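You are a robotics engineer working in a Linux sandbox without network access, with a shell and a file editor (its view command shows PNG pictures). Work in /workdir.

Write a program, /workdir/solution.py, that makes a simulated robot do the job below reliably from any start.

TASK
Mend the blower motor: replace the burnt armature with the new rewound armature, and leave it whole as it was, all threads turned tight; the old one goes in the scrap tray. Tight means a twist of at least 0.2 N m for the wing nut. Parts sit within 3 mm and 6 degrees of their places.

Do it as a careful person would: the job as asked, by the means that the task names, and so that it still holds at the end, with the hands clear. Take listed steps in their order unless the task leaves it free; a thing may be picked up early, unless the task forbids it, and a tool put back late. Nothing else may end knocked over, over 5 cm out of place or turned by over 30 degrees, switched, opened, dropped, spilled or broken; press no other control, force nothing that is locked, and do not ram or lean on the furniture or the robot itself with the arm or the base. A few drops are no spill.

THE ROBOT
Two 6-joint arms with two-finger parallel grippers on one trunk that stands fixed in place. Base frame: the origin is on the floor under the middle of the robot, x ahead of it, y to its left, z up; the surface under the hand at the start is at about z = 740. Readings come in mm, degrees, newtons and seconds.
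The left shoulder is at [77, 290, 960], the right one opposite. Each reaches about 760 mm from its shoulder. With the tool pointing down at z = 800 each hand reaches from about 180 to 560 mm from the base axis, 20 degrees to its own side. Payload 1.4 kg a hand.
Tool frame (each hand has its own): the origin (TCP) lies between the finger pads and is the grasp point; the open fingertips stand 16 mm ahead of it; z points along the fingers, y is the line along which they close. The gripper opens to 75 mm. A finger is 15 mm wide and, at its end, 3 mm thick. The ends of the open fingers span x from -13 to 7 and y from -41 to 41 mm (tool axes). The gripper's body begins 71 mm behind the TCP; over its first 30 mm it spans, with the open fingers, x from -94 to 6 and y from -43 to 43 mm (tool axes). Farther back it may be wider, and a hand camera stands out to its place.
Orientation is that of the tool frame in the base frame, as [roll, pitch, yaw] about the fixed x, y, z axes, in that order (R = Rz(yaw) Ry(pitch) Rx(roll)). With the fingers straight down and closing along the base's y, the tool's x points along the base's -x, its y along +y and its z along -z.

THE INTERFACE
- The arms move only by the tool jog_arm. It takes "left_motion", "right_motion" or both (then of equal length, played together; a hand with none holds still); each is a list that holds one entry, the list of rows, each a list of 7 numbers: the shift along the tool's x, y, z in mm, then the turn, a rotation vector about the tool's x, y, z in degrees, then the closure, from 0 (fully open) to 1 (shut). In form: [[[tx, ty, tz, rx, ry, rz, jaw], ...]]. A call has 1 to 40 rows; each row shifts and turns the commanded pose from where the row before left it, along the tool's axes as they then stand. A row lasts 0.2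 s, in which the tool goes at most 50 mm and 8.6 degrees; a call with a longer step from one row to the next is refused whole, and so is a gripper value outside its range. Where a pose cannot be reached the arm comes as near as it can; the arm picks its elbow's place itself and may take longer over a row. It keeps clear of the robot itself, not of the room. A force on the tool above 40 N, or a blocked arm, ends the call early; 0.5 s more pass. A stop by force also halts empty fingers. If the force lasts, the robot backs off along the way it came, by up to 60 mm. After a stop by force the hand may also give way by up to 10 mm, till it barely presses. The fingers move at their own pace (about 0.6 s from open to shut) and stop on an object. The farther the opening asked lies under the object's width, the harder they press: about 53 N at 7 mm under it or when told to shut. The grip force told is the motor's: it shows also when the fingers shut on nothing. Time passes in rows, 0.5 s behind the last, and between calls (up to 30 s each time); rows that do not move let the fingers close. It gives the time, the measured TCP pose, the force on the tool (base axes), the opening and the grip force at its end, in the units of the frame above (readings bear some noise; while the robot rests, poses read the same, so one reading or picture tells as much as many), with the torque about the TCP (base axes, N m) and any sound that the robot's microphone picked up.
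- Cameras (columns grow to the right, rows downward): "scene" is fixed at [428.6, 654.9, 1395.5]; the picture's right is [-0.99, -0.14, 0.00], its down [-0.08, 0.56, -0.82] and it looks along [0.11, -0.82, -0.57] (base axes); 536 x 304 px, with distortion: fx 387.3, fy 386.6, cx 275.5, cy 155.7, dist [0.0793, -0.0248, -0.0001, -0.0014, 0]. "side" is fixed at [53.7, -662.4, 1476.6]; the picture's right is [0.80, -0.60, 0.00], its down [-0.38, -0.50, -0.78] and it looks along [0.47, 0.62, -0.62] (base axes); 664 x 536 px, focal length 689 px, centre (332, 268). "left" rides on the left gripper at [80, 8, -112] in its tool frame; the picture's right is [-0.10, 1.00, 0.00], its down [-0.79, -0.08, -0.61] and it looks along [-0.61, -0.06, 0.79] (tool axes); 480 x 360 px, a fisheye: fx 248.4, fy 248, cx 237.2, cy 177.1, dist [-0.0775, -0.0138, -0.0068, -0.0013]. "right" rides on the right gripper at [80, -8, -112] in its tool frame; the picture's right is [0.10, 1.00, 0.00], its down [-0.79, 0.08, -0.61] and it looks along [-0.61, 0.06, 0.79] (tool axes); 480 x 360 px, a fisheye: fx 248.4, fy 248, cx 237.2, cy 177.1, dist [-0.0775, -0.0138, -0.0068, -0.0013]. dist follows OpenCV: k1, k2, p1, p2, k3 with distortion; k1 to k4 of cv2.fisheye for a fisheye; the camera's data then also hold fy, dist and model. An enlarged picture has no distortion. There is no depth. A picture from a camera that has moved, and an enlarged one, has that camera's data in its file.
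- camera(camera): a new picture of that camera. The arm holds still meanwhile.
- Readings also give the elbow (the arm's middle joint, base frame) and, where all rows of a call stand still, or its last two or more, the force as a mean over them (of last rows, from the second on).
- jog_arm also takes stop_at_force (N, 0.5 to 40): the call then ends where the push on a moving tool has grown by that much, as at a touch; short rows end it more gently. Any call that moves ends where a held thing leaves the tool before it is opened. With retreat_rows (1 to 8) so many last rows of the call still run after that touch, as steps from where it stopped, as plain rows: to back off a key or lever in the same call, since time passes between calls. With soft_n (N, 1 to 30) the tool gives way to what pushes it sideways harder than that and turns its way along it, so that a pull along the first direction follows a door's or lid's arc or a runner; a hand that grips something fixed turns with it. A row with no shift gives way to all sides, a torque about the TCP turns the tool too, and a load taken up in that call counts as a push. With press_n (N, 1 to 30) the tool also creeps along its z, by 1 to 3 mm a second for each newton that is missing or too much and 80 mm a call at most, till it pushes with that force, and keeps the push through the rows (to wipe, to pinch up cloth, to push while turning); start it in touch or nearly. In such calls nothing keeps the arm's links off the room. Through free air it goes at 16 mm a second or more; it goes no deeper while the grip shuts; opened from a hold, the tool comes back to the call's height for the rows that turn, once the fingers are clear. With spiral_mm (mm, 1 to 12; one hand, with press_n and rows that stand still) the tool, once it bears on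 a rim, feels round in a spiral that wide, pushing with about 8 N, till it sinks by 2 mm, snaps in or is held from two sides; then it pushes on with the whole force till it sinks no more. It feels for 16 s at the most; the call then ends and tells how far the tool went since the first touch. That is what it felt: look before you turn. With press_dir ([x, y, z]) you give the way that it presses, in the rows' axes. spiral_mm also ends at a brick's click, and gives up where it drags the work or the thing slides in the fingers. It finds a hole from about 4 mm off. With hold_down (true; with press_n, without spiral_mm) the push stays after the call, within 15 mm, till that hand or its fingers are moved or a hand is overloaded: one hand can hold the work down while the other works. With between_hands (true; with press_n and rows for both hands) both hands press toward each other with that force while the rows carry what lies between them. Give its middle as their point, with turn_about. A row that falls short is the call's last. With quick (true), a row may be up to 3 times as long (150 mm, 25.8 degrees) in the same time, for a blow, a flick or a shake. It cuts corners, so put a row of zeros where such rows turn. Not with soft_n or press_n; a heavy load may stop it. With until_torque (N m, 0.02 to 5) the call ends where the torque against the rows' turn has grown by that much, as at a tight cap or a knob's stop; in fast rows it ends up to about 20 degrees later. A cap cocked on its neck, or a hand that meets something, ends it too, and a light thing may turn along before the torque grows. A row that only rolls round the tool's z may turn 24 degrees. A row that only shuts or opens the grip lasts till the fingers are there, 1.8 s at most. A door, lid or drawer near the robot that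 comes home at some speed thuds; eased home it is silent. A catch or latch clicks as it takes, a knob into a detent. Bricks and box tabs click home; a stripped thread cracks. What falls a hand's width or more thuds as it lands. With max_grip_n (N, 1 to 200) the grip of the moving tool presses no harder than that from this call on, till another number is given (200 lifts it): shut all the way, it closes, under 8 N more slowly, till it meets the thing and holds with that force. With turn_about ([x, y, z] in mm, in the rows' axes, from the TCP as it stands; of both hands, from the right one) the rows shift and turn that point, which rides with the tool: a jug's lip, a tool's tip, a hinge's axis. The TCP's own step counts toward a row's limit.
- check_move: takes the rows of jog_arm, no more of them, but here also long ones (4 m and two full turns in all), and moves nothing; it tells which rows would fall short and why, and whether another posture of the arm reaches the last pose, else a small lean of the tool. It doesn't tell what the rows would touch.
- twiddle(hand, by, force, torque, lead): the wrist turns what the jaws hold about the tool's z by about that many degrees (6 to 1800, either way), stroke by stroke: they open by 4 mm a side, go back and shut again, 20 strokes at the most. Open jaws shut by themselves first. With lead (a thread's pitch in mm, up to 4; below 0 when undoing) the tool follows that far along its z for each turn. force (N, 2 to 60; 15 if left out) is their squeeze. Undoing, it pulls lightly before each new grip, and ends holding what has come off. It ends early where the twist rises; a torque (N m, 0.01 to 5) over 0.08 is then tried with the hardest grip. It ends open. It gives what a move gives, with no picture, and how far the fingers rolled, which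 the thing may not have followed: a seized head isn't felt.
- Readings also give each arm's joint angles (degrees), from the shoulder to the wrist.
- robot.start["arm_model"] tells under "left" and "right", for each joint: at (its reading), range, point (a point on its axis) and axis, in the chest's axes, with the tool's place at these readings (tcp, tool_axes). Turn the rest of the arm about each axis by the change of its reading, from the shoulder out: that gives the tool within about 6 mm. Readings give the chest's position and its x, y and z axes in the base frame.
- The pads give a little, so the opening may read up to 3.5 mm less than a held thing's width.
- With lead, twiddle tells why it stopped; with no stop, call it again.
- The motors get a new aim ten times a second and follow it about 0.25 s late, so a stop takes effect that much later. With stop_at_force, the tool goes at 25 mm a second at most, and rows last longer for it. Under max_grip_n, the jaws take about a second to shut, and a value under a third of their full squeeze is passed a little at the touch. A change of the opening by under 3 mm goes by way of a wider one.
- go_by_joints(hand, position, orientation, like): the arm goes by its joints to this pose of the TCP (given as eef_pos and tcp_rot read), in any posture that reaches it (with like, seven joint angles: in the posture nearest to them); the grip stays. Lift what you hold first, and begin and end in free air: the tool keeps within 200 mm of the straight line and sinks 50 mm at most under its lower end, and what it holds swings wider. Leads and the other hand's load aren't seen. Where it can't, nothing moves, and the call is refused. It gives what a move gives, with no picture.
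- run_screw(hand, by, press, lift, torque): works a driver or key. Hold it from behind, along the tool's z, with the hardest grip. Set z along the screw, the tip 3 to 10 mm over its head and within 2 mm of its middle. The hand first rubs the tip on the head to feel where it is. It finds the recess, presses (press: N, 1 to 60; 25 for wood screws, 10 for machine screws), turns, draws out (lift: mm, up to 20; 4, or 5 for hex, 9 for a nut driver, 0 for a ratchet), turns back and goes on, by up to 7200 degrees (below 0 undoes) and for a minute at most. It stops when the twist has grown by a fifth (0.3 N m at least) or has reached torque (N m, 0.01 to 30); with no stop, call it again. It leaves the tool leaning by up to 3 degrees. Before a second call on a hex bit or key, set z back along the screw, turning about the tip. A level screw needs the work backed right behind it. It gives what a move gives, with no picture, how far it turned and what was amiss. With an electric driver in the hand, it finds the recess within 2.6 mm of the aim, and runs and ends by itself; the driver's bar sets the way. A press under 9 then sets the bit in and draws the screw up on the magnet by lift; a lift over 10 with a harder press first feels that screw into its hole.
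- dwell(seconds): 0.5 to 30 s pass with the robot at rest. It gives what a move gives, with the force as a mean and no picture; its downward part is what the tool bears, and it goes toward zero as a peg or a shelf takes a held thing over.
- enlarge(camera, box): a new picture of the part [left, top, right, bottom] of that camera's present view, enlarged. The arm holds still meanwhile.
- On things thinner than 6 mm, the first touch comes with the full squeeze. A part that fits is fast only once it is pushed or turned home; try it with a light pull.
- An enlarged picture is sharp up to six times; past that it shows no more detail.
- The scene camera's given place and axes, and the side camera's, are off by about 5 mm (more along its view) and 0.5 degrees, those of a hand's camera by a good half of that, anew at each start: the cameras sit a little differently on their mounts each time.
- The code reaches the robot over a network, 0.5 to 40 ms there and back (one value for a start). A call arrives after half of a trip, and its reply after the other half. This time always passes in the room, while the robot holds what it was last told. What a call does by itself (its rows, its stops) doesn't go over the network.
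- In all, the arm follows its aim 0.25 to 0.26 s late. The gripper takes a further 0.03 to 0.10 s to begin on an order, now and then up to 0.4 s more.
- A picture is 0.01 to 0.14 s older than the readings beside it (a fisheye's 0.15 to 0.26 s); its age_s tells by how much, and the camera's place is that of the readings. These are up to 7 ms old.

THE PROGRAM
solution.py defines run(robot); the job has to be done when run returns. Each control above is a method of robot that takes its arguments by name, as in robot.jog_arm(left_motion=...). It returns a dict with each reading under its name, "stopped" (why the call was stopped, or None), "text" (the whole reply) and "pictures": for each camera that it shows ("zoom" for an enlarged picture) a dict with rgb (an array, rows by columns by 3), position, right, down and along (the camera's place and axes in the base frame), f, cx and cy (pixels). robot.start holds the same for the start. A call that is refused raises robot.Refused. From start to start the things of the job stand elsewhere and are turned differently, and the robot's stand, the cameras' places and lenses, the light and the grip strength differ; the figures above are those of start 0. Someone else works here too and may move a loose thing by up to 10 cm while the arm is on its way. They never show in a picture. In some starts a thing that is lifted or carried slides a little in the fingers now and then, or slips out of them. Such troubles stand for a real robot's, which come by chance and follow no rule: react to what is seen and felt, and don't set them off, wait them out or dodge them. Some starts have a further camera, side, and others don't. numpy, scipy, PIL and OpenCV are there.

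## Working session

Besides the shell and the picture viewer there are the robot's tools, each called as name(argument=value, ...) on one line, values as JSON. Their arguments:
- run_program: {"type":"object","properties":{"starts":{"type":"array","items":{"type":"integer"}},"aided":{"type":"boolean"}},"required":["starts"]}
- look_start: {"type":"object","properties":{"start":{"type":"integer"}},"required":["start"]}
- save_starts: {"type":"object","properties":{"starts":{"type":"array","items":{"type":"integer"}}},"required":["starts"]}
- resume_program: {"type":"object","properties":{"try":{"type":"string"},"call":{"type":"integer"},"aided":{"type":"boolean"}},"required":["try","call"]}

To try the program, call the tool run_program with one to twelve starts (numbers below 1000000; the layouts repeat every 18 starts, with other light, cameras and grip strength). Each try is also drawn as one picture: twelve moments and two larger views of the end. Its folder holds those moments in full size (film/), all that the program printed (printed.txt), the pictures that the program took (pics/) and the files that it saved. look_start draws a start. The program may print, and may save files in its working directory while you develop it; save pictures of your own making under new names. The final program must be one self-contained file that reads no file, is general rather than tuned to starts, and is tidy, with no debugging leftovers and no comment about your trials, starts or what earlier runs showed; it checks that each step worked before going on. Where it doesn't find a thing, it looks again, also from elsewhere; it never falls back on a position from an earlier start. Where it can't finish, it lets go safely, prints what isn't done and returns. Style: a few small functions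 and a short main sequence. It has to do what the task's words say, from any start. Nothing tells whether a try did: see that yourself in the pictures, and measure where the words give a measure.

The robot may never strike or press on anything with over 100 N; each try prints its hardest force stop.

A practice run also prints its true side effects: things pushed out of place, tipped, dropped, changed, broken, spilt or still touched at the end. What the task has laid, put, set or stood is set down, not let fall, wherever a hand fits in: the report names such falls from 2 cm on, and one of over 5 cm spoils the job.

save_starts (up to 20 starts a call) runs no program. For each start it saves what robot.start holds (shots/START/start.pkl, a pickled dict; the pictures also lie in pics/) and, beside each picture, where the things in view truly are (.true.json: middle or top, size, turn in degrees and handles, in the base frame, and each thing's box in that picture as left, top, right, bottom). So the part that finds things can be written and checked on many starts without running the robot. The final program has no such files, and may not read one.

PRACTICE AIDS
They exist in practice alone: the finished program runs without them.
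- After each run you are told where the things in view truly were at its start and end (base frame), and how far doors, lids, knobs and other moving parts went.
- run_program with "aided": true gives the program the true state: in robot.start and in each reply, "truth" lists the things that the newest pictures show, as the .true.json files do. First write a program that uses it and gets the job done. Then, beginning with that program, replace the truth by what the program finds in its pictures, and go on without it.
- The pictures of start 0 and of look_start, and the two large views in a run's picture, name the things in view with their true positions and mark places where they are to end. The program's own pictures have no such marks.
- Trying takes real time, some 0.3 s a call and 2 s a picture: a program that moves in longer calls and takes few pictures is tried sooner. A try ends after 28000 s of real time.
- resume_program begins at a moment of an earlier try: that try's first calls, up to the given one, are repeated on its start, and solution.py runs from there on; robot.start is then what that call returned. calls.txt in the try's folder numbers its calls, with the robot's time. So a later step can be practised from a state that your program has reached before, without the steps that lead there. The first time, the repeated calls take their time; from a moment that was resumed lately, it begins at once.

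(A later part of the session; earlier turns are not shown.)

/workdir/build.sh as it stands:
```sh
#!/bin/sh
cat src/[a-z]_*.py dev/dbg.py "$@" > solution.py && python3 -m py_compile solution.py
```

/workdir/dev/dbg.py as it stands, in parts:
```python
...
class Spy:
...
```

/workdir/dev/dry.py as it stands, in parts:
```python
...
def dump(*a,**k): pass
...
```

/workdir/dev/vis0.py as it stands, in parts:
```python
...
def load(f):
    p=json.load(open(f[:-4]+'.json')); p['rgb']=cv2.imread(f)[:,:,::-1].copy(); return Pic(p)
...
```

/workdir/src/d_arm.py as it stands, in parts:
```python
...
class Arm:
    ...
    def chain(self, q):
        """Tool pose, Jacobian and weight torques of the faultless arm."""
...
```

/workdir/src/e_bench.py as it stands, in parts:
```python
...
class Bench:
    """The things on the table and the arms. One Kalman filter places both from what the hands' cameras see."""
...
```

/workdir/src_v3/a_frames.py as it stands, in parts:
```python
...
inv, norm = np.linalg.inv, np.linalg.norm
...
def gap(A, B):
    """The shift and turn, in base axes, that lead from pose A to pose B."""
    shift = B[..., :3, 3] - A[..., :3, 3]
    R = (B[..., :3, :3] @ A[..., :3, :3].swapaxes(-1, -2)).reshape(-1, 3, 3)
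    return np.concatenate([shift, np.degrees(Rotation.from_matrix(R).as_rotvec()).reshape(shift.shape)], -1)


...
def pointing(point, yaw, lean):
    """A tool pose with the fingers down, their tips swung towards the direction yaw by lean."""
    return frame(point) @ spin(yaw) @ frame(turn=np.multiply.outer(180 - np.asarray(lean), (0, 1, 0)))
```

```bash
cd /workdir; cat src/h_nuts.py src/i_job.py dev/dbg.py dev/dry.py dev/off.py dev/lg.sh dev/blob.sh
```

```text
# ---------------------------------------------------------------- the wing nuts

PITCH, FREE_Z = 1.0, 104.9
TIGHT = .48  # N m as the wrist reads it, its own friction included


class Wrench:
    """Turns a nut on its stud stroke by stroke, gripping its wing tips or, a quarter turn on, its hub."""

    def __init__(self, bench, nut):
        self.bench, self.nut, self.tips = bench, nut, True
        self.stud = frame((0, SIDES[bench.nuts.index(nut)] * STUD_Y, 0))
        yaws, options = np.arange(-240, 241, 5.), []
        for arm in bench.arms:
            for self.lean in range(5, 41, 5):
                tools = self.tool(yaws, np.array([[NUT_Z], [STUD_TOP + 25]]), True)
                ease = arm.solve(tools)[1].min(0)
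                ease[ease > 0] *= bench.room(tools[0, ease > 0], 45, but=[nut]) > 0
                for sweep in (90, 180):
                    least = minimum_filter1d(ease, sweep // 5 + 3, mode="constant")
                    if least.max() > 4:
                        options.append((min(least.max(), 12) + sweep / 5 - self.lean / 2, arm, self.lean, sweep, yaws[least.argmax()]))
        if not options:
            raise Trouble("no arm can turn the wing nut")
        _, self.arm, self.lean, self.sweep, self.middle = max(options, key=lambda option: option[0])
        engage(bench, self.arm)
        note("wrench", self.arm.side, self.lean, self.sweep, self.middle, round(_ - self.sweep / 5 + self.lean / 2))

    def tool(self, yaw, height, tips):
        point = np.multiply.outer(height + (TIP_Z if tips else HUB_Z), (0, 0, 1))
        return self.bench.motor.pose @ self.stud @ pointing(point, yaw, self.lean) @ frame(np.negative(TIP_PAD if tips else HUB_PAD))

    @property
    def height(self):
        return self.nut.place[2, 3]

    @property
    def yaw(self):
        return self.middle + (heading(inv(self.bench.motor.pose) @ self.arm.pose) - self.middle) % 360 - 180

    def swing(self, end, tips, climb=0, step=15, **options):
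        start = self.yaw
        yaws = np.linspace(start, end, int(abs(end - start) / (step + .5)) + 2)[1:]
        self.arm.follow(self.arm.trace(self.tool(yaws, self.height + climb * (yaws - start) / 360, tips)), quick=step > 8, **options)

    def next_grip(self, way):
        """The yaw of the grip that allows the longest stroke this way round, and whether it is on the tips."""
        end = self.middle + way * self.sweep / 2
        across = heading(self.nut.place) + 90
        yaw = end - way * (self.sweep + 4 - (way * (across - end) + 4) % self.sweep)
        return yaw, abs((yaw - across + 90) % 180 - 90) < 45

    def come(self, way):
        """Bring the open hand over the nut and down round it."""
        yaw = self.next_grip(way)[0]
        self.arm.grip(45)
        self.bench.travel(self.arm, self.tool(yaw, self.height, True) @ BACK)
        see(self.bench, self.arm, self.nut)
        self.arm.follow(self.arm.line(self.tool(yaw, self.height + 8, True), 10))
        see(self.bench, self.arm, self.nut)

    def grasp(self, way, look):
        arm = self.arm
        yaw, self.tips = self.next_grip(way)
        self.swing(yaw, self.tips)
        if look:
            see(self.bench, arm, self.nut)
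        for higher in (0, 1.5, .5):
            tool = self.tool(yaw, self.height + higher, self.tips)
            arm.settle(tool, 2 if self.tips else 1.3)
            arm.grip(0)
            if abs(arm.opening - (30.6 if self.tips else 12.3)) < 1.5:
                return
            state(arm, f"bad grasp {yaw:.0f} {self.tips} z {self.height:.2f}", tool)
            arm.grip(45)
            see(self.bench, arm, self.nut)
        raise Trouble("missed the wing nut")

    def turn(self, by, **options):
        """Turn the gripped nut; tells how far it went."""
        before = self.yaw
        self.swing(before + by, self.tips, PITCH, free=False, **options)
        went = self.yaw - before
        self.nut.place = self.stud @ frame((0, 0, max(self.height + PITCH * went / 360, NUT_Z))) @ spin(heading(self.nut.place) + went)
        return went

    def stroke(self, way, **options):
        return self.turn(self.middle + way * self.sweep / 2 - self.yaw, **options)

    def comes_off(self):
        """Pull lightly, and tell whether the nut came along."""
        arm, before = self.arm, self.arm.pose
        arm.follow(arm.line(up(13) @ before, 4), free=False, relax=False)
        state(arm, "pull", before)
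        if (arm.pose - before)[2, 3] > 5:
            self.nut.place, self.nut.base, arm.load = inv(before) @ self.nut.pose, arm, self.nut
            return True
        arm.send([arm.holding(arm.q)])
        return False


def unscrew(bench, nut):
    """Ends with the nut lifted in a hand."""
    wrench = Wrench(bench, nut)
    wrench.come(1)
    for count in range(60):
        wrench.grasp(1, look=count % 4 == 1)
        wrench.stroke(1)
        if wrench.tips and wrench.height > FREE_Z - .45 and wrench.comes_off():
            check_hold(bench, wrench.arm)
            return
        wrench.arm.grip(45)
    raise Trouble("a wing nut does not come off")


def start_nut(wrench):
    """Take a nut from the table, set it on its stud and give it a first turn."""
    bench, arm, nut = wrench.bench, wrench.arm, wrench.nut
    grip = grips((0, 0, TIP_Z), TIP_PAD, [90], [wrench.lean])
    yaws = wrench.middle + wrench.sweep / 2 - np.arange(0, wrench.sweep - 59, 15)
    places = (inv(bench.motor.pose) @ wrench.tool(yaws, FREE_Z, True) @ inv(grip) @ HANDLING[NUT].alike[:, None]).reshape(-1, 4, 4)
    take(bench, nut, bench.motor.pose @ places, [arm], grip)
    place = lower(bench, arm, bench.motor, places, hover=6, slack=1.2)
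    nut.place, nut.base, arm.load = place, bench.motor, None
    wrench.stroke(-1)
    arm.grip(45)


def tighten(wrench):
    """Run a nut down its stud until the wrist feels the twist."""
    arm, end = wrench.arm, wrench.middle - wrench.sweep / 2
    for count in range(60):
        wrench.grasp(-1, look=count % 4 == 0)
        if wrench.height > NUT_Z + .65 + wrench.sweep / 360:
            wrench.stroke(-1)
        twists = [0]
        while wrench.yaw > end + 3 and min(twists[-2:]) < TIGHT:
            wrench.turn(-min(np.clip((TIGHT - twists[-1]) * 45, 6, 20), wrench.yaw - end + 3), step=5, relax=False)
            twists.append(arm.twist)
        note("twists", np.array(twists), round(wrench.height, 2))
        arm.grip(45)
        if min(twists[-2:]) >= TIGHT:
            arm.follow(arm.line(arm.pose @ BACK, 10))
            see(wrench.bench, arm, wrench.nut)
            if wrench.height > NUT_Z + 1:
                raise Trouble("a wing nut jams before it is down")
            return
    raise Trouble("a wing nut does not get tight")


# ---------------------------------------------------------------- the job

IN_TRAY = resting(ARMATURE, lying(range(50, 131, 20), (80, 60, -60, -80)), 4)


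def take_off(bench, thing):
    """Take a wing nut or the bridge off the motor and set it aside."""
    if thing.base is bench.motor and thing.shape is NUT:
        unscrew(bench, thing)
    if thing.base:
        set_aside(bench, thing)


def scrap(bench, old):
    """Lay the burnt armature in the tray, and see that it lies there."""
    tray = bench.tray
    while old.base or (abs(apply(inv(tray.pose), old.middle[None])) > (45, 70, 35)).any():
        arm = take(bench, old, tray.pose @ IN_TRAY)
        lower(bench, arm, tray, IN_TRAY)
        old.put(NOWHERE)
        let_go(arm)
        take_stock(bench)
    old.put(old.pose, tray)


def put_in(bench, thing):
    """Seat the new armature or the bridge in the motor."""
    places = thing.seat @ HANDLING[thing.shape].alike
    arm = take(bench, thing, bench.motor.pose @ places)
    thing.place, thing.base = lower(bench, arm, bench.motor, places, hover=37), bench.motor
    let_go(arm)
    see(bench, arm, thing)
    if norm(gap(thing.seat, thing.place)[:3]) > 2.5 or thing.place[2, 2] < np.cos(np.radians(5)):
        raise Trouble(f"the {thing.name} is not home")


def screw_on(bench, nut):
    wrench = Wrench(bench, nut)
    if nut.base is bench.motor:
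        wrench.come(-1)
    else:
        start_nut(wrench)
    tighten(wrench)


def persist(bench, step, thing):
    """Try a step several times, after a mishap with a fresh look over the table. Tells whether it worked."""
    for attempt in range(6):
        try:
            if attempt or missing(bench):
                for arm in bench.arms:
                    if not arm.load:
                        arm.grip(min(arm.opening + 25, 75))
                take_stock(bench)
            step(bench, thing)
            return True
        except (Trouble, bench.Refused, np.linalg.LinAlgError) as trouble:
            print(f"Trouble: {trouble}.")
            note("TROUBLE", len(CALLS), trouble)
            dump(bench, f"trouble{len(CALLS)}.pkl")
    return False


def mend(bench, first=0):
    steps = [("take off the first wing nut", take_off, bench.nuts[0]),
             ("take off the second wing nut", take_off, bench.nuts[1]),
             ("take off the bridge", take_off, bench.bridge),
             ("put the burnt armature in the scrap tray", scrap, bench.old),
             ("put in the new armature", put_in, bench.new),
             ("put the bridge back", put_in, bench.bridge),
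             ("tighten the first wing nut", screw_on, bench.nuts[0]),
             ("tighten the second wing nut", screw_on, bench.nuts[1])][first:]
    while steps and persist(bench, *steps[0][1:]):
        steps.pop(0)
        dump(bench, f"step{8 - len(steps)}.pkl")
    print("Not done: " + "; ".join(name for name, *_ in steps) + "." if steps else "The motor is mended.")
    for arm in bench.arms:
        if arm.load:
            persist(bench, set_aside, arm.load)
        persist(bench, park, arm)


import pickle, time, os, sys
np.set_printoptions(precision=2, suppress=True, linewidth=170)
def draw(picture, things, scale=1.5, hide=()):
    im=cv2.resize(np.ascontiguousarray(picture.rgb[:,:,::-1]),None,fx=scale,fy=scale,interpolation=cv2.INTER_CUBIC)
    for k,t in enumerate(things):
        if (t.shape.stuff=="vague").all(): continue
        uv=(picture.outline(t.shape,t.pose,[o for o in list(things)+list(hide) if o is not t],3)[1]+.5)*scale-.5
        for p in uv: cv2.circle(im,(int(p[0]*8),int(p[1]*8)),5,[(0,255,0),(255,0,255),(255,255,0),(0,0,255),(0,255,255)][k%5],-1,cv2.LINE_AA,3)
    return im
LOG=open("log.txt","w") if os.path.exists("solution.py") and not os.path.exists("src") else None
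def say(*a):
    print(*a,file=LOG,flush=True)
COUNT=[0]
def snap(tag,picture,things,hide=()):
    COUNT[0]+=1; cv2.imwrite(f"v{COUNT[0]:03d}_{tag}.jpg",draw(picture,things,1.25,hide))
def state(A,tag="",T=None):
    r=A.reply; h=A.side
    say(f"#{len(CALLS)} {r['t']:.0f}s",tag,"at",A.pose[:3,3],"" if T is None else gap(T,A.pose),"F",r[h+"_force"],"M",r[h+"_ft_torque"],"o",A.opening,r[h+"_grasp_force"],"q",A.q.round(0).astype(int),"b",A.bias)
def truth(robot):
    t=robot.start["truth"]; t=t["things"] if isinstance(t,dict) else t
    return {x["name"]:x for x in t}

CALLS=[]
class Spy:
    def __init__(s,robot):
        s.r=robot; s.start=robot.start; s.Refused=robot.Refused; s.f=open("calls.pkl","wb")
        pickle.dump({**s.start,"pictures":{k:{**p,"rgb":np.shape(p["rgb"])} for k,p in s.start.get("pictures",{}).items()}},open("start0.pkl","wb"))
    def __getattr__(s,name):
        def call(**kw):
            r=getattr(s.r,name)(**kw); CALLS.append(name)
            pickle.dump((name,kw,{k:v for k,v in r.items() if k!="pictures"}),s.f); s.f.flush()
            odd=[l for l in r["text"].split("\n") if not l.startswith(("t:","left_","right_","chest ","left joints allow","right joints allow","truth"))]
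            if odd and name not in ("enlarge","camera","check_move"): say("   !!",len(CALLS),name,odd)
            return r
        return call
note=say
def aided_start(robot,bench):
    t=truth(robot); M=frame((*t["brush bridge"]["centre"][:2],TABLE))
    bench.stand(bench.motor,M); bench.stand(bench.rest,M@frame((-2,-220,0))); bench.stand(bench.tray,M@frame((18,-420,0)))
    c=t["rewound armature"]["centre"]; bench.stand(bench.new,frame((c[0],c[1],c[2]-56)))
def dump(bench,name="bench.pkl"):
    owners=bench.arms+bench.things
    d={"cov":bench.cov,"calls":len(CALLS),"working":bench.working and bench.arms.index(bench.working),"arms":[{k:getattr(a,k) for k in ("errors","command","bias","jaw","weight","mount","mount_fit","looked_from")}|{"load":a.load and owners.index(a.load)} for a in bench.arms],
       "things":[(t.place,t.base and owners.index(t.base)) for t in bench.things]}
    pickle.dump(d,open(name,"wb")); say("DUMP",name,len(CALLS))
def restore(bench,blob):
    d=pickle.loads(blob); owners=bench.arms+bench.things; bench.cov=d["cov"]; bench.working=None if d["working"] is None else bench.arms[d["working"]]
    for a,v in zip(bench.arms,d["arms"]):
        for k,x in v.items(): setattr(a,k,x)
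        if a.load is not None: a.load=owners[a.load]
    for t,(p,b) in zip(bench.things,d["things"]): t.place=p; t.base=None if b is None else owners[b]
def resumed(robot):
    now=robot.start; start=pickle.loads(START)
    for p in start["pictures"].values(): p["rgb"]=np.zeros(p["rgb"],np.uint8)
    robot=Spy(robot); robot.start=start; bench=Bench(robot); restore(bench,BLOB)
    r=robot.dwell(seconds=.5); CALLS.extend([0]*pickle.loads(BLOB)["calls"])
    for a in bench.arms: a.read(r)
    return bench
def keep(tag,picture,name=""):
    COUNT[0]+=1; cv2.imwrite(f"v{COUNT[0]:03d}_{tag}_{name.replace(' ','_')}.jpg",picture.rgb[::-1,::-1,::-1])
if LOG:
    _fit=fit; FITS=open("fits.pkl","wb"); LASTPIC=[None]
    NAMES={id(v):k for k,v in dict(STATOR=STATOR,BRIDGE=BRIDGE,NUT=NUT,ARMATURE=ARMATURE,REST=REST,TRAY=TRAY,PALM=PALM).items()}
    def fit(picture,shape,pose,others,cov,pivot):
        out=_fit(picture,shape,pose,others,cov,pivot)
        name=lambda s:NAMES.get(id(s)) or int(round(2*s.corners[0][1]*-1+.6))
        pic=None if picture is LASTPIC[0] else (cv2.imencode(".png",picture.rgb)[1],picture.focal,picture.centre); LASTPIC[0]=picture
        pickle.dump(dict(call=len(CALLS),pic=pic,eye=picture.eye,shape=name(shape),pose=pose,others=[(name(o.shape),o.pose) for o in others],cov=cov,pivot=pivot,step=out[0],score=out[1],who=sys._getframe(1).f_code.co_name+"<"+sys._getframe(2).f_code.co_name),FITS); FITS.flush()
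        return out
"""Kinematic dry run: python dev/dry.py main.py layouts..."""
import sys
exec(open('dev/off.py').read())
exec(compile(open(sys.argv[1]).read(),sys.argv[1],'exec'))
VERB=os.environ.get('V','plan,wrench').split(',')
def say(*a):
    if 'all' in VERB or str(a[0]).strip() in VERB: print('   ',*a)
note=say
def snap(*a,**k): pass
def dump(*a,**k): pass
def state(A,tag="",T=None): say("state",tag,A.pose[:3,3],A.q.round())
Spy=lambda r:r
def fit(picture,shape,pose,others,cov,pivot): return np.zeros(6),.9,np.diag([100.]*6)
class P: eye=None
class Reply(dict): pass
def look(s,points,margin=0):
    p=P(); p.eye=s.pose@s.mount; N['pics']+=1; return p
Arm.look=look
def follow(s,path,jaw=None,free=True,relax=True,**o):
    b=BENCH[0]; N['calls']+=1; N['rows']+=len(path)+4.5
    held=[t for t in b.things if t.place is not None and norm(t.middle-s.pose[:3,3])<45 and s.opening<35 and not s.load]
    q=path[-1]
    if s.load and s.load.base is s and not relax and o=={}: q=s.trace(up(6)@s.true(q))
    s.twist=.5 if o.get("quick") is False and min(b.nuts,key=lambda n:norm(n.middle-s.pose[:3,3])).place[2,3]<NUT_Z+.05 else 0
    s.q=q
    if jaw is not None: s.grip(jaw)
def send(s,c,jaw=None,**o):
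    N['calls']+=1; N['rows']+=4
    if jaw is None: return
    s.jaw=s.opening=jaw
    if jaw==0:
        ds=np.linspace(35,0,141)
        for t in BENCH[0].others():
            pts=apply(inv(t.pose)@s.pose,np.array([[(x,d,z) for x in (-4,0,4) for z in (0,4,8,12,15)] for d in ds]))
            hit=t.shape.distance(pts).min(1)<=0
            if hit.any(): s.opening=max(s.opening,2*ds[hit.argmax()]-.8)
Arm.follow=follow; Arm.send=send
BENCH=[None]; init=Bench.__init__
def binit(s,r): init(s,r); BENCH[0]=s
Bench.__init__=binit
def spot(bench,arm,thing):
    t=TRUE[0]; M=frame((*t["brush bridge"]["centre"][:2],TABLE)); c=t["rewound armature"]["centre"]
    bench.stand(thing,{"motor":M,"rest":M@frame((-2,-220,0)),"scrap tray":M@frame((18,-420,0)),"new armature":frame((c[0],c[1],c[2]-56)),
      "burnt armature":M@frame((18,-420,0))@resting(ARMATURE,tilted(90)[0],4)}[thing.name])
TRUE=[0]
def spot_in_motor(*a): pass
def in_view(*a): return True
import traceback
for n in map(int,sys.argv[2:]):
    r=Fake(n); r.start['truth']=list(true_things(n).values()); TRUE[0]=true_things(n); N=dict(pics=0,calls=0,rows=0); t0=time.time(); print(n)
    try: run(r)
    except Exception as e: print('  FAILED',repr(e),[(f.name,f.lineno) for f in traceback.extract_tb(e.__traceback__)][1:])
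    print('   ',N,round(time.time()-t0),'s')
import glob,json,pickle,sys
for f in sorted(glob.glob('src/[a-z]_*.py'))+['dev/dbg.py']: exec(compile(open(f).read(),f,'exec'))
from sheet import sheet
class Fake:
    class Refused(Exception): pass
    def __init__(s,n): s.start=pickle.load(open(f'shots/{n}/start.pkl','rb'))
def eye_of(d):
    E=frame(d['position']); E[:3,:3]=Rotation.from_matrix(np.array([d['right'],d['down'],d['along']]).T).as_matrix(); return E
def loadpic(f,eye=None):
    d=json.load(open(f[:-4]+'.json')); d['rgb']=cv2.imread(f)[:,:,::-1].copy()
    return Picture(d,eye_of(d))
def true_things(n):
    out={}
    for f in glob.glob(f'shots/{n}/pics/*.true.json'):
        for t in json.load(open(f))['things']: out[t['name']]=t
    return out
def calls(run):
    f=open(f'runs/{run}/calls.pkl','rb'); out=[]
    while 1:
        try: out.append(pickle.load(f))
        except EOFError: return out
def fits(run):
    f=open(f'runs/{run}/fits.pkl','rb'); sh=lambda n: globals()[n] if isinstance(n,str) else fingers(n)
    while 1:
        try: d=pickle.load(f)
        except EOFError: return
        if d['pic']: png,fo,c=d['pic']; pic=Picture(dict(rgb=cv2.imdecode(png,1),f=fo,cx=c[0]+.5,cy=c[1]+.5),None)
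        import copy; d['pic']=copy.copy(pic); d['pic'].eye=d['eye']; d['name']=d['shape']; d['shape']=sh(d['shape']); d['others']=[Thing('',sh(n),p) for n,p in d['others']]
        yield d
def revive(run,name):
    st=pickle.load(open(f'runs/{run}/start0.pkl','rb'))
    for p in st['pictures'].values(): p['rgb']=np.zeros(p['rgb'],np.uint8)
    class R: start=st; Refused=Fake.Refused
    b=Bench(R); blob=open(f'runs/{run}/{name}.pkl','rb').read(); restore(b,blob)
    r=[c[2] for c in calls(run)[:pickle.loads(blob)['calls']] if c[0]!='enlarge'][-1]
    for a in b.arms: a.read(r)
    return b
#!/bin/sh
sed 's/ q \[.*//; s/  */ /g; s/\[ /[/g; s/ \]/]/g' runs/$1/log.txt | sed -E 's/^(sight.*\] [0-9.]+) \[.*/\1/'
#!/bin/sh
# blob.sh run name [run that has the start] -> dev/blob.py
python3 -c "
import base64,sys,pickle,os,numpy as np
f='runs/${3:-$1}/start0.pkl'
if os.path.exists(f): s=open(f,'rb').read()
else:
    s=pickle.load(open('shots/%s/start.pkl'%'$1'.split('start')[1],'rb'))
    for p in s['pictures'].values(): p['rgb']=np.shape(p['rgb'])
    s=pickle.dumps(s)
print('\nimport base64\nBLOB=base64.b64decode(%r)\nSTART=base64.b64decode(%r)'%(base64.b64encode(open('runs/$1/$2.pkl','rb').read()),base64.b64encode(s)))" > dev/blob.py
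grep "DUMP $2" runs/$1/log.txt
```

```bash
cd /workdir; ls runs | tail -12; sh dev/lg.sh $(ls runs | grep start55 | tail -1) | grep -v "^refine\|^sight" | tail -60 | cut -c1-220
```

```text
035_start42
035_start46
035_start49
035_start52
036_start46
037_start46
038_start48
038_start51
038_start54
038_start55
038_start57
038_start64
travel left [380. 90. 990.] level 917 spare 2.9 [22.95 25.]
travel left [380. 90. 990.] level 987 spare 5.0 [25. 25.]
lower brush bridge tool z [-0.01 0.35 -0.94] y [1. -0. -0.01] axis [0. -0. 1.]
travel left [541.66 497.59 787.75] level 917 spare 2.0 [25. 20.]
TROUBLE 444 the motor is not where it was
DUMP trouble444.pkl 444
travel left [380. 90. 990.] level 917 spare 2.6 [22.6 25.]
travel left [380. 90. 990.] level 987 spare 5.0 [25. 25.]
lower brush bridge tool z [-0.01 0.35 -0.94] y [1. -0. -0.01] axis [-0. 0. 1.]
travel left [541.78 497.56 787.75] level 917 spare 2.0 [25. 20.]
TROUBLE 468 the motor is not where it was
DUMP trouble468.pkl 468
travel left [380. 90. 990.] level 917 spare 2.1 [22.12 25.]
lower brush bridge tool z [-0.01 0.35 -0.94] y [1. -0. -0.01] axis [0. 0. 1.]
travel left [541.81 497.55 787.75] level 917 spare 2.0 [25. 20.]
 !! 480 jog_arm ['heard: thud', 'stopped in row 20 (left hand): the held thing left the tool; the commanded pose is now the measured one']
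#481 828s STOPPED stopped in row 20 (left hand): the held thing left the tool; the commanded pose is now the measured one at [544.59 496.81 913.88] F [0.1, 0.0, 0.5] M [-0.04, -0.01, 0.02] o 0.0 39.3
TROUBLE 481 the brush bridge slipped out
DUMP trouble481.pkl 481
travel left [380. 90. 990.] level 914 spare 5.0 [25. 25.]
hunches brush bridge [[376, 196], [524, 492]] [0.16 0.22]
 turns [0 0 0 0 0 0 0 0 0 0 0 0] in view False 40
 turns [0.11 0.1 0.11 0.09 0.09 0.09 0.07 0.08 0.09 0.11 0.1 0.11] in view True -1
travel left [270. 300. 1020.] level 990 spare 5.0 [25. 25.]
travel right [380. -90. 990.] level 990 spare 5.0 [25. 25.]
mount right [0.23 1.46 3.17 0.01 0.09 0.11] 0.64654934
hunches brush bridge [[376, 192], [524, 488]] [0.16 0.23]
 turns [0 0 0 0 0 0 0 0 0 0 0 0] in view False 40
 turns [0.1 0.14 0.1 0.09 0.06 0.06 0.07 0.06 0.08 0.08 0.12 0.13] in view True 0
travel right [270. -300. 1020.] level 996 spare 5.0 [25. 25.]
travel left [380. 280. 990.] level 990 spare 5.0 [25. 25.]
hunches brush bridge [[376, 200], [420, 476], [528, 488]] [0.18 0.15 0.23]
 turns [0.54 0.55 0.36 0.19 0.16 0.16 0.16 0.15 0.2 0.38 0.4 0.55] in view True 40
 turns [0.12 0.12 0.12 0.11 0.1 0.08 0.08 0.09 0.1 0.05 0.12 0.12] in view True -1
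 turns [0.13 0.11 0.13 0.08 0.07 0.12 0.11 0.06 0.1 0.11 0.14 0.12] in view True 0
travel left [270. 300. 1020.] level 990 spare 5.0 [25. 25.]
travel right [380. -280. 990.] level 990 spare 5.0 [25. 25.]
hunches brush bridge [] []
travel right [270. -300. 1020.] level 983 spare 5.0 [25. 25.]
travel left [290. 180. 990.] level 990 spare 5.0 [25. 25.]
plan brush bridge None
TROUBLE 546 no hand can take the brush bridge
DUMP trouble546.pkl 546
travel left [380. 90. 990.] level 990 spare 5.0 [25. 25.]
plan brush bridge None
TROUBLE 556 no hand can take the brush bridge
DUMP trouble556.pkl 556
travel left [380. 90. 990.] level 990 spare 5.0 [25. 25.]
plan brush bridge None
TROUBLE 566 no hand can take the brush bridge
DUMP trouble566.pkl 566
travel left [380. 90. 990.] level 989 spare 5.0 [25. 25.]
plan brush bridge None
TROUBLE 576 no hand can take the brush bridge
DUMP trouble576.pkl 576
travel left [380. 90. 990.] level 989 spare 5.0 [25. 25.]
plan brush bridge None
TROUBLE 586 no hand can take the brush bridge
DUMP trouble586.pkl 586
travel left [270. 300. 1020.] level 989 spare 5.0 [25. 25.]
```

```bash
cd /workdir; sh dev/lg.sh $(ls runs | grep start57 | tail -1) | grep -n "!!\|TROUBLE\|lower\|travel\|DUMP" | sed -n 1,80p | cut -c1-330
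```

```text
1:travel right [270. -300. 1020.] level 1012 spare 20.0 [40. 40.]
2:travel left [380. 90. 990.] level 990 spare 20.0 [40. 40.]
21:travel left [270. 300. 1020.] level 994 spare 5.0 [25. 25.]
22:travel right [380. -90. 990.] level 990 spare 5.0 [25. 25.]
32:travel right [270. -300. 1020.] level 995 spare 5.0 [25. 25.]
33:travel left [380. 90. 990.] level 990 spare 5.0 [25. 25.]
38:travel left [439.46 126.9 906.33] level 906 spare 5.0 [25. 25.]
52:travel left [380. 90. 990.] level 897 spare 2.0 [12.06 25.]
55:lower wing nut tool z [0.07 -0. -1.] y [0. 1. -0.] axis [-0. 0. 1.]
56:travel left [313.58 245.42 781.81] level 897 spare 2.0 [25. 20.]
63:DUMP step1.pkl 122
65:travel left [441.51 225.99 905.93] level 891 spare 5.0 [25. 25.]
79:travel left [380. 90. 990.] level 897 spare 2.0 [10.17 25.]
83:lower wing nut tool z [0.07 0. -1.] y [-0.01 1. 0.] axis [0. 0. 1.]
84:travel left [337.33 328.79 781.78] level 897 spare 2.0 [25. 20.]
91:DUMP step2.pkl 209
93:travel left [447.41 196.29 882.64] level 926 spare 2.0 [25. 18.71]
102:travel left [380. 90. 990.] level 906 spare 2.0 [14.55 25.]
107:lower brush bridge tool z [0.35 -0.01 -0.94] y [0. 1. -0.01] axis [0. -0. 1.]
108:travel left [296.89 148.3 784.93] level 906 spare 2.0 [25. 20.]
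112: !! 237 jog_arm ["left hand out of reach, approached as far as the arm can: row 4 (row 4: the arm would meet the robot's body; short by 3.0 mm and 0.0 degrees)"]
116:TROUBLE 241 the brush bridge is not where it was
117:DUMP trouble241.pkl 241
118:travel left [380. 90. 990.] level 901 spare 5.0 [25. 25.]
131:travel left [270. 300. 1020.] level 1014 spare 5.0 [25. 25.]
132: !! 257 jog_arm ['left hand out of reach, approached as far as the arm can: row 1 (row 1: joint 4 at its end (1 is at the shoulder); short by 10.0 mm and 0.0 degrees)']
133:travel right [380. -90. 990.] level 990 spare 5.0 [25. 25.]
142:travel right [270. -300. 1020.] level 989 spare 5.0 [25. 25.]
143:travel left [380. 280. 990.] level 990 spare 5.0 [25. 25.]
144: !! 271 jog_arm ['left hand out of reach, approached as far as the arm can: row 1 (row 1: joint 4 at its end (1 is at the shoulder); short by 44.0 mm and 0.0 degrees)']
156:travel left [270. 300. 1020.] level 1020 spare 5.0 [25. 25.]
157: !! 283 jog_arm ['left hand out of reach, approached as far as the arm can: row 1 (row 1: joint 4 at its end (1 is at the shoulder); short by 31.0 mm and 0.0 degrees)']
158:travel right [380. -280. 990.] level 990 spare 5.0 [25. 25.]
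164:travel right [270. -300. 1020.] level 992 spare 5.0 [25. 25.]
165:travel left [290. 180. 990.] level 990 spare 5.0 [25. 25.]
166: !! 295 jog_arm ['left hand out of reach, approached as far as the arm can: row 1 (row 1: joint 4 at its end (1 is at the shoulder); short by 37.0 mm and 0.0 degrees)']
178:travel left [270. 300. 1020.] level 1020 spare 5.0 [25. 25.]
179: !! 307 jog_arm ['left hand out of reach, approached as far as the arm can: row 1 (row 1: joint 4 at its end (1 is at the shoulder); short by 34.0 mm and 1.0 degrees)']
180:travel right [290. -180. 990.] level 990 spare 5.0 [25. 25.]
189:travel right [270. -300. 1020.] level 985 spare 5.0 [25. 25.]
190:travel left [440. 180. 990.] level 990 spare 5.0 [25. 25.]
191: !! 321 jog_arm ['left hand out of reach, approached as far as the arm can: row 1 (row 1: joint 4 at its end (1 is at the shoulder); short by 39.0 mm and 0.0 degrees)']
203:travel left [270. 300. 1020.] level 1020 spare 5.0 [25. 25.]
204: !! 333 jog_arm ['left hand out of reach, approached as far as the arm can: row 1 (row 1: joint 4 at its end (1 is at the shoulder); short by 40.0 mm and 3.0 degrees)']
205:travel right [440. -180. 990.] level 990 spare 5.0 [25. 25.]
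212:TROUBLE 343 cannot find the brush bridge
213:DUMP trouble343.pkl 343
214: !! 344 jog_arm ['left hand out of reach, approached as far as the arm can: row 1 (row 1: joint 4 at its end (1 is at the shoulder); short by 40.0 mm and 0.0 degrees)']
215:travel left [270. 300. 1020.] level 1020 spare 5.0 [25. 25.]
216:travel right [380. -90. 990.] level 990 spare 5.0 [25. 25.]
225:travel right [270. -300. 1020.] level 990 spare 5.0 [25. 25.]
226:travel left [380. 90. 990.] level 990 spare 5.0 [25. 25.]
239:travel left [270. 300. 1020.] level 985 spare 5.0 [25. 25.]
240:travel right [380. -280. 990.] level 990 spare 5.0 [25. 25.]
246:travel right [270. -300. 1020.] level 991 spare 5.0 [25. 25.]
247:travel left [380. 280. 990.] level 990 spare 5.0 [25. 25.]
255:travel left [270. 300. 1020.] level 988 spare 5.0 [25. 25.]
256:travel right [290. -180. 990.] level 990 spare 5.0 [25. 25.]
265:travel right [270. -300. 1020.] level 986 spare 5.0 [25. 25.]
266:travel left [290. 180. 990.] level 990 spare 5.0 [25. 25.]
278:DUMP step3.pkl 423
280:travel left [270. 300. 1020.] level 986 spare 5.0 [25. 25.]
281:travel right [380. -90. 990.] level 990 spare 5.0 [25. 25.]
286:travel right [413.25 158.24 882.87] level 891 spare 2.0 [25. 18.95]
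295:lower burnt armature tool z [0.12 0.43 -0.9] y [0.49 0.76 0.43] axis [0.57 -0.65 0.5]
296:travel right [500.09 -272.66 833.75] level 1013 spare 2.0 [14.06 16.5]
302:travel right [380. -90. 990.] level 891 spare 5.0 [25. 25.]
314:DUMP step4.pkl 470
316:travel right [270. -300. 1020.] level 988 spare 5.0 [25. 25.]
317:travel left [380. 90. 990.] level 990 spare 5.0 [25. 25.]
323:travel left [526.33 129.83 882.22] level 891 spare 2.0 [25. 6.51]
330:lower new armature tool z [0.52 -0.02 -0.86] y [0. 1. -0.02] axis [0. 0. 1.]
331:travel left [436.62 181.32 919.13] level 979 spare 1.0 [11.81 16.96]
343:DUMP step5.pkl 511
345:travel left [251.41 158.77 806.96] level 891 spare 2.0 [21.84 18.71]
347:TROUBLE 516 the brush bridge is not where it was
348:DUMP trouble516.pkl 516
349:travel left [380. 90. 990.] level 891 spare 20.0 [40. 40.]
361:travel left [270. 300. 1020.] level 992 spare 20.0 [40. 40.]
362:travel right [380. -90. 990.] level 990 spare 20.0 [40. 40.]
```

```bash
cd /workdir; cat > dev/p1.py <<'EOF'

def run(robot):
    import re
    bench = Bench(Spy(robot))
    out=[]
    for arm in bench.arms:
      for lean, yaw in ((0,0),(20,0),(40,0),(60,0),(20,40),(20,-40),(-20,0),(5,60),(5,-60)):
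        for z in (750, 800, 900):
          for y in (-60, 20, 80,150,220,300):
            if arm.side=="right" and (lean!=20 or yaw): continue
            poses=[pointing((400,y*arm.outward,z+30),yaw,lean)]+[pointing((x,y*arm.outward,z),yaw,lean) for x in range(400,150,-10)]
            rows=[]; before=arm.chain(arm.q)[0]
            for T in poses:
                rows.append([*gap(np.eye(4), inv(before)@T).tolist(), .4]); before=T
            try: r=robot.check_move(**{arm.side+"_motion":[rows]})["text"]
            except robot.Refused as e: r="REFUSED "+str(e)
            out.append((arm.side,lean,yaw,z,y,r))
    pickle.dump(out,open("probe.pkl","wb"))
EOF
./build.sh dev/p1.py
```

```text
(no output)
```

run_program(starts=[0])

```text
start 0: the program ran to its end; ended at 3 s after 180 calls; force stops 0; side effects: none; picture: runs/039_start0/film.png
truly, at the start (base frame, mm): rewound armature middle [634.0, 115.0, 796.0], turned 174.0 degrees; brush bridge middle [497.0, 70.0, 831.0], turned -90.0 degrees; wing nut middle [497.0, 116.0, 848.0], turned -90.0 degrees; wing nut middle [497.0, 24.0, 848.0], turned -90.0 degrees; burnt armature middle [497.0, 70.0, 806.0], turned -90.0 degrees; scrap top [515.0, -350.0, 744.0], turned -90.0 degrees
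truly, at the end (base frame, mm): rewound armature middle [634.0, 115.0, 796.0], turned 174.0 degrees; brush bridge middle [497.0, 70.0, 831.0], turned -90.0 degrees; wing nut middle [497.0, 116.0, 848.0], turned -90.0 degrees; wing nut middle [497.0, 24.0, 848.0], turned -90.0 degrees; burnt armature middle [497.0, 70.0, 806.0], turned -90.0 degrees; scrap top [515.0, -350.0, 744.0], turned -90.0 degrees
```

```bash
cd /workdir; python3 - <<'EOF'
import pickle,re
o=pickle.load(open('runs/039_start0/probe.pkl','rb'))
print(o[3][-1][:900])
cur=None
for side,lean,yaw,z,y,t in o:
    if (side,lean,yaw,z)!=cur: print(); print(side,lean,yaw,z,end=': '); cur=(side,lean,yaw,z)
    m=re.findall(r'row (\d+): ([^;]*);',t)
    ms=[(400-10*(int(a)-2),b) for a,b in m]
    seen=[]
    for x,b in ms:
        b='BODY' if 'body' in b else 'j'+b[6] if b.startswith('joint') else b[:14]
        if b not in [s[1] for s in seen]: seen.append((x,b))
    print(f'[{y}]',' '.join(f'{x}{b}' for x,b in seen),end=' | ')
EOF
```

```text
left hand would fall short: row 17, 18, 19, 20, 21, 22, 23, 24, 25, 26 (row 17: the arm would meet the robot's body; short by 4.0 mm and 0.0 degrees; no clear posture reaches the last pose from here; it does with the tool turned by [0.0, 15.0, 0.0] degrees about the base axes)

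left 0 0 750: [-60] 350the arm would  | [20] 250BODY | [80] 250BODY | [150] 250BODY | [220] 250BODY | [300] 250BODY | 
left 0 0 800: [-60] 410j4 | [20] 200the arm would  | [80] 160BODY | [150] 160BODY | [220] 160BODY | [300] 210BODY | 
left 0 0 900: [-60] 410j4 | [20] 330the arm would  | [80]  | [150]  | [220]  | [300] 200BODY | 
left 20 0 750: [-60] 410the arm would  | [20] 300BODY | [80] 300BODY | [150] 300BODY | [220] 300BODY | [300] 300BODY | 
left 20 0 800: [-60] 410the arm would  | [20] 280the arm would  | [80] 180BODY | [150] 180BODY | [220] 230BODY | [300] 230BODY | 
left 20 0 900: [-60] 410the arm would  | [20] 410the arm would  | [80]  | [150]  | [220]  | [300] 250BODY | 
left 40 0 750: [-60] 410the arm would  | [20] 310BODY | [80] 310BODY | [150] 310BODY | [220] 310BODY | [300] 310BODY | 
left 40 0 800: [-60] 410the arm would  | [20] 410the arm would  | [80] 310BODY | [150] 310BODY | [220] 310BODY | [300] 310BODY | 
left 40 0 900: [-60] 410the arm would  | [20] 410the arm would  | [80]  | [150]  | [220] 230BODY | [300] 280BODY | 
left 60 0 750: [-60] 410the arm would  | [20] 310BODY | [80] 310BODY | [150] 310BODY | [220] 340j4 | [300] 370j4 | 
left 60 0 800: [-60] 410the arm would  | [20] 410the arm would  | [80] 320BODY | [150] 320BODY | [220] 320j3 | [300] 340j3 | 
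left 60 0 900: [-60] 410the arm would  | [20] 410the arm would  | [80]  | [150]  | [220] 250BODY | [300] 260BODY | 
left 20 40 750: [-60] 410the arm would  | [20] 270BODY | [80] 270BODY | [150] 270BODY | [220] 270BODY | [300] 270BODY | 
left 20 40 800: [-60] 410the arm would  | [20] 370the arm would  | [80] 220BODY | [150] 220BODY | [220] 220BODY | [300] 220BODY | 
left 20 40 900: [-60] 410the arm would  | [20] 410the arm would  | [80]  | [150]  | [220] 160BODY | [300] 170BODY | 
left 20 -40 750: [-60] 410the arm would  | [20] 260BODY | [80] 260BODY | [150] 260BODY | [220] 260BODY | [300] 260BODY | 
left 20 -40 800: [-60] 410the arm would  | [20] 270the arm would  | [80] 220BODY | [150] 220BODY | [220] 220BODY | [300] 220BODY | 
left 20 -40 900: [-60] 410the arm would  | [20] 330the arm would  | [80]  | [150] 180BODY | [220] 210BODY | [300] 170BODY | 
left -20 0 750: [-60] 410j4 | [20] 410j4 | [80]  | [150]  | [220]  | [300]  | 
left -20 0 800: [-60] 410j4 | [20] 410j4 | [80] 170BODY | [150] 170BODY | [220] 170BODY | [300] 170BODY | 
left -20 0 900: [-60] 410j4 | [20] 410j4 | [80] 410j4 | [150] 410j4 | [220] 410j4 | [300] 410j4 | 
left 5 60 750: [-60] 340the arm would  | [20] 230BODY | [80] 230BODY | [150] 230BODY | [220] 230BODY | [300] 230BODY | 
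left 5 60 800: [-60] 380the arm would  | [20] 220BODY | [80] 220BODY | [150] 220BODY | [220] 220BODY | [300] 220BODY | 
left 5 60 900: [-60] 410the arm would  | [20] 290the arm would  | [80] 160j6 | [150]  | [220] 160BODY | [300] 180BODY | 
left 5 -60 750: [-60] 410the arm would  | [20] 220BODY | [80] 220BODY | [150] 220BODY | [220] 220BODY | [300] 220BODY | 
left 5 -60 800: [-60] 410the arm would  | [20] 360the arm would  | [80] 220BODY | [150] 220BODY | [220] 220BODY | [300] 220BODY | 
left 5 -60 900: [-60] 410the arm would  | [20] 390the arm would  | [80] 290the arm would  | [150]  | [220] 160BODY | [300] 180BODY | 
right 20 0 750: [-60] 410the arm would  | [20] 300BODY | [80] 300BODY | [150] 300BODY | [220] 300BODY | [300] 300BODY | 
right 20 0 800: [-60] 410the arm would  | [20] 180BODY | [80] 180BODY | [150] 180BODY | [220] 230BODY | [300] 230BODY | 
right 20 0 900: [-60] 410the arm would  | [20]  | [80]  | [150]  | [220] 170BODY | [300] 250BODY | 
```

View /workdir/start0/pics/000_scene.png

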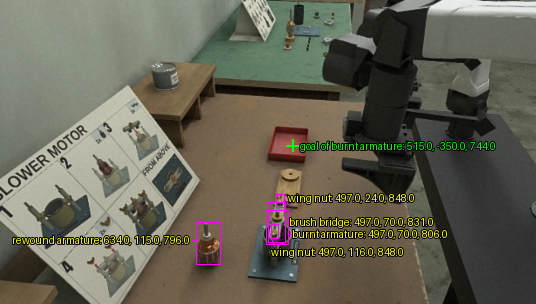

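```bash
cd /workdir; for r in $(ls runs | grep "^03[58]"); do echo $r $(sh dev/lg.sh $r | grep -A8 "^lower" | grep "lower\| down at" | awk '/^lower/{printf "%s%s:", $2,$3} / down at/{match($0,/\] \[[^]]*\]/); s=substr($0,RSTART+3,RLENGTH-4); split(s,a," "); printf "%s ", a[3]}'); done; grep -h "STOPPED" runs/03[0-9]*/log.txt | cut -c1-260; cat dev/replay.py
```

```text
035_start39 wingnut:-0.28 wingnut:0.32 brushbridge:-0.97 burntarmature:-0.41 newarmature:brushbridge:
035_start40 wingnut:-0.4 wingnut:0.46 brushbridge:-0.9 burntarmature:-0.14 newarmature:brushbridge:wingnut:wingnut:
035_start42 wingnut:-0.05 wingnut:-0.05 brushbridge:-1.26 burntarmature:-1.65 newarmature:brushbridge:wingnut:wingnut:
035_start46 wingnut:-0.78 wingnut:-1.1 brushbridge:-1.09 burntarmature:burntarmature:burntarmature:newarmature:brushbridge:wingnut:wingnut:
035_start49 wingnut:-0.73 wingnut:-0.24 brushbridge:-0.79 burntarmature:1.39 newarmature:brushbridge:wingnut:wingnut:
035_start52 wingnut:-0.42 wingnut:-0.45 brushbridge:-0.73 burntarmature:-0.01 newarmature:brushbridge:wingnut:wingnut:
038_start48 wingnut:0.32 wingnut:0.01 brushbridge:-0.64 burntarmature:burntarmature:newarmature:brushbridge:wingnut:wingnut:
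038_start51 wingnut:-0.4 wingnut:-1.06 brushbridge:0.42 burntarmature:-1.26 newarmature:brushbridge:wingnut:wingnut:
038_start54 wingnut:0.8 wingnut:0.2 brushbridge:1.09 burntarmature:-2.44 newarmature:brushbridge:wingnut:wingnut:
038_start55 wingnut:0.72 wingnut:-1.24 brushbridge:brushbridge:brushbridge:brushbridge:brushbridge:brushbridge:brushbridge:
038_start57 wingnut:-0.13 wingnut:-0.41 brushbridge:19.97 burntarmature:-1.25 newarmature:brushbridge:wingnut:wingnut:
038_start64 wingnut:-0.45 wingnut:-1.03 brushbridge:-1.15 burntarmature:burntarmature:newarmature:brushbridge:wingnut:wingnut:
#240 492s STOPPED stopped in row 2 (left hand): the arm was blocked; the commanded pose is now the measured one at [ 482.88 -139.28  870.29]  F [7.7, -5.7, -4.0] M [0.16, -0.02, 0.0] o 7.3 60.1 q [38 68 31 50 78 83] b [-0.04 -0.7   0.19 -0.43 -0.3  -0.24]
#259 522s STOPPED stopped in row 13 (left hand): the arm was blocked; the commanded pose is now the measured one at [ 494.64 -150.8   955.62]  F [2.0, -1.5, -2.5] M [0.17, -0.03, 0.03] o 7.3 60.0 q [38 60 31 46 77 82] b [-0.02  0.04  0.04 -0.08 -0.51 -0.09]
#263 527s STOPPED stopped in row 5 (left hand): the force on the tool passed its limit at 40 N (the readings are from after the stop); the commanded pose is now the measured one at [ 470.46 -118.51  873.82]  F [7.5, -5.7, -3.3] M [0.14, -0.01, -0.01] o 7.3 60.
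#244 489s STOPPED stopped in row 37 (left hand): the arm was blocked; the commanded pose is now the measured one at [ 506.63 -125.1   936.11]  F [0.8, -0.8, -3.4] M [0.16, 0.07, 0.0] o 7.6 53.0 q [40 44 74  6 76 65] b [-0.04 -0.23  0.26  0.05 -0.07  0.09]
#481 828s STOPPED stopped in row 20 (left hand): the held thing left the tool; the commanded pose is now the measured one at [544.59 496.81 913.88]  F [0.1, 0.0, 0.5] M [-0.04, -0.01, 0.02] o 0.0 39.3 q [ -8  56  44  76 111 -99] b [ 0.33 -1.02  1.   -0.56  0.2
#262 516s STOPPED stopped in row 36 (left hand): the arm was blocked; the commanded pose is now the measured one at [ 490.49 -152.44  962.57]  F [-2.1, 2.4, -3.9] M [0.14, -0.06, 0.02] o 7.4 60.4 q [42 54 41 41 89 85] b [ 0.34 -0.04  0.02  0.32  0.29  0.4 ]
from off import *
def replay(run,side):
    st=pickle.load(open(f'runs/{run}/start0.pkl','rb'))
    for p in st['pictures'].values(): p['rgb']=np.zeros(p['rgb'],np.uint8)
    class R: start=st
    A=Arm(R,side); A.range[2,0]=-10; cmd=A.command; out=[]
    for i,(n,kw,r) in enumerate(calls(run)):
        if n=='enlarge': continue
        A.read(r); P=[]
        for row in kw.get(side+'_motion',[[]])[0]:
            cmd=cmd@frame(row[:3],row[3:6]); P.append(cmd)
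        if r['stopped'] or (n=='dwell' and out[-1][3]['stopped']): cmd=A.chain(A.q)[0]
        out.append((i+1,np.array(P),A.q.copy(),r))
    return A,out
if __name__=='__main__':
  A,out=replay('035_start46','left')
  print(A.range, A.zero)
  for e in range(0,45,4):
    q=np.array([38,60,e,45,75,83.]); T,J,_=A.chain(q); print(e,round(np.linalg.det(J),2),end='; ')
  print()
  for i,P,q,r in out:
    if i in (237,238,239,252,253,258,261,262):
        Q=A.solve(P)[0]; print(i,'measured',q,r['stopped']); print(np.c_[Q,P[:,:3,3]][-14:].round(1))
```

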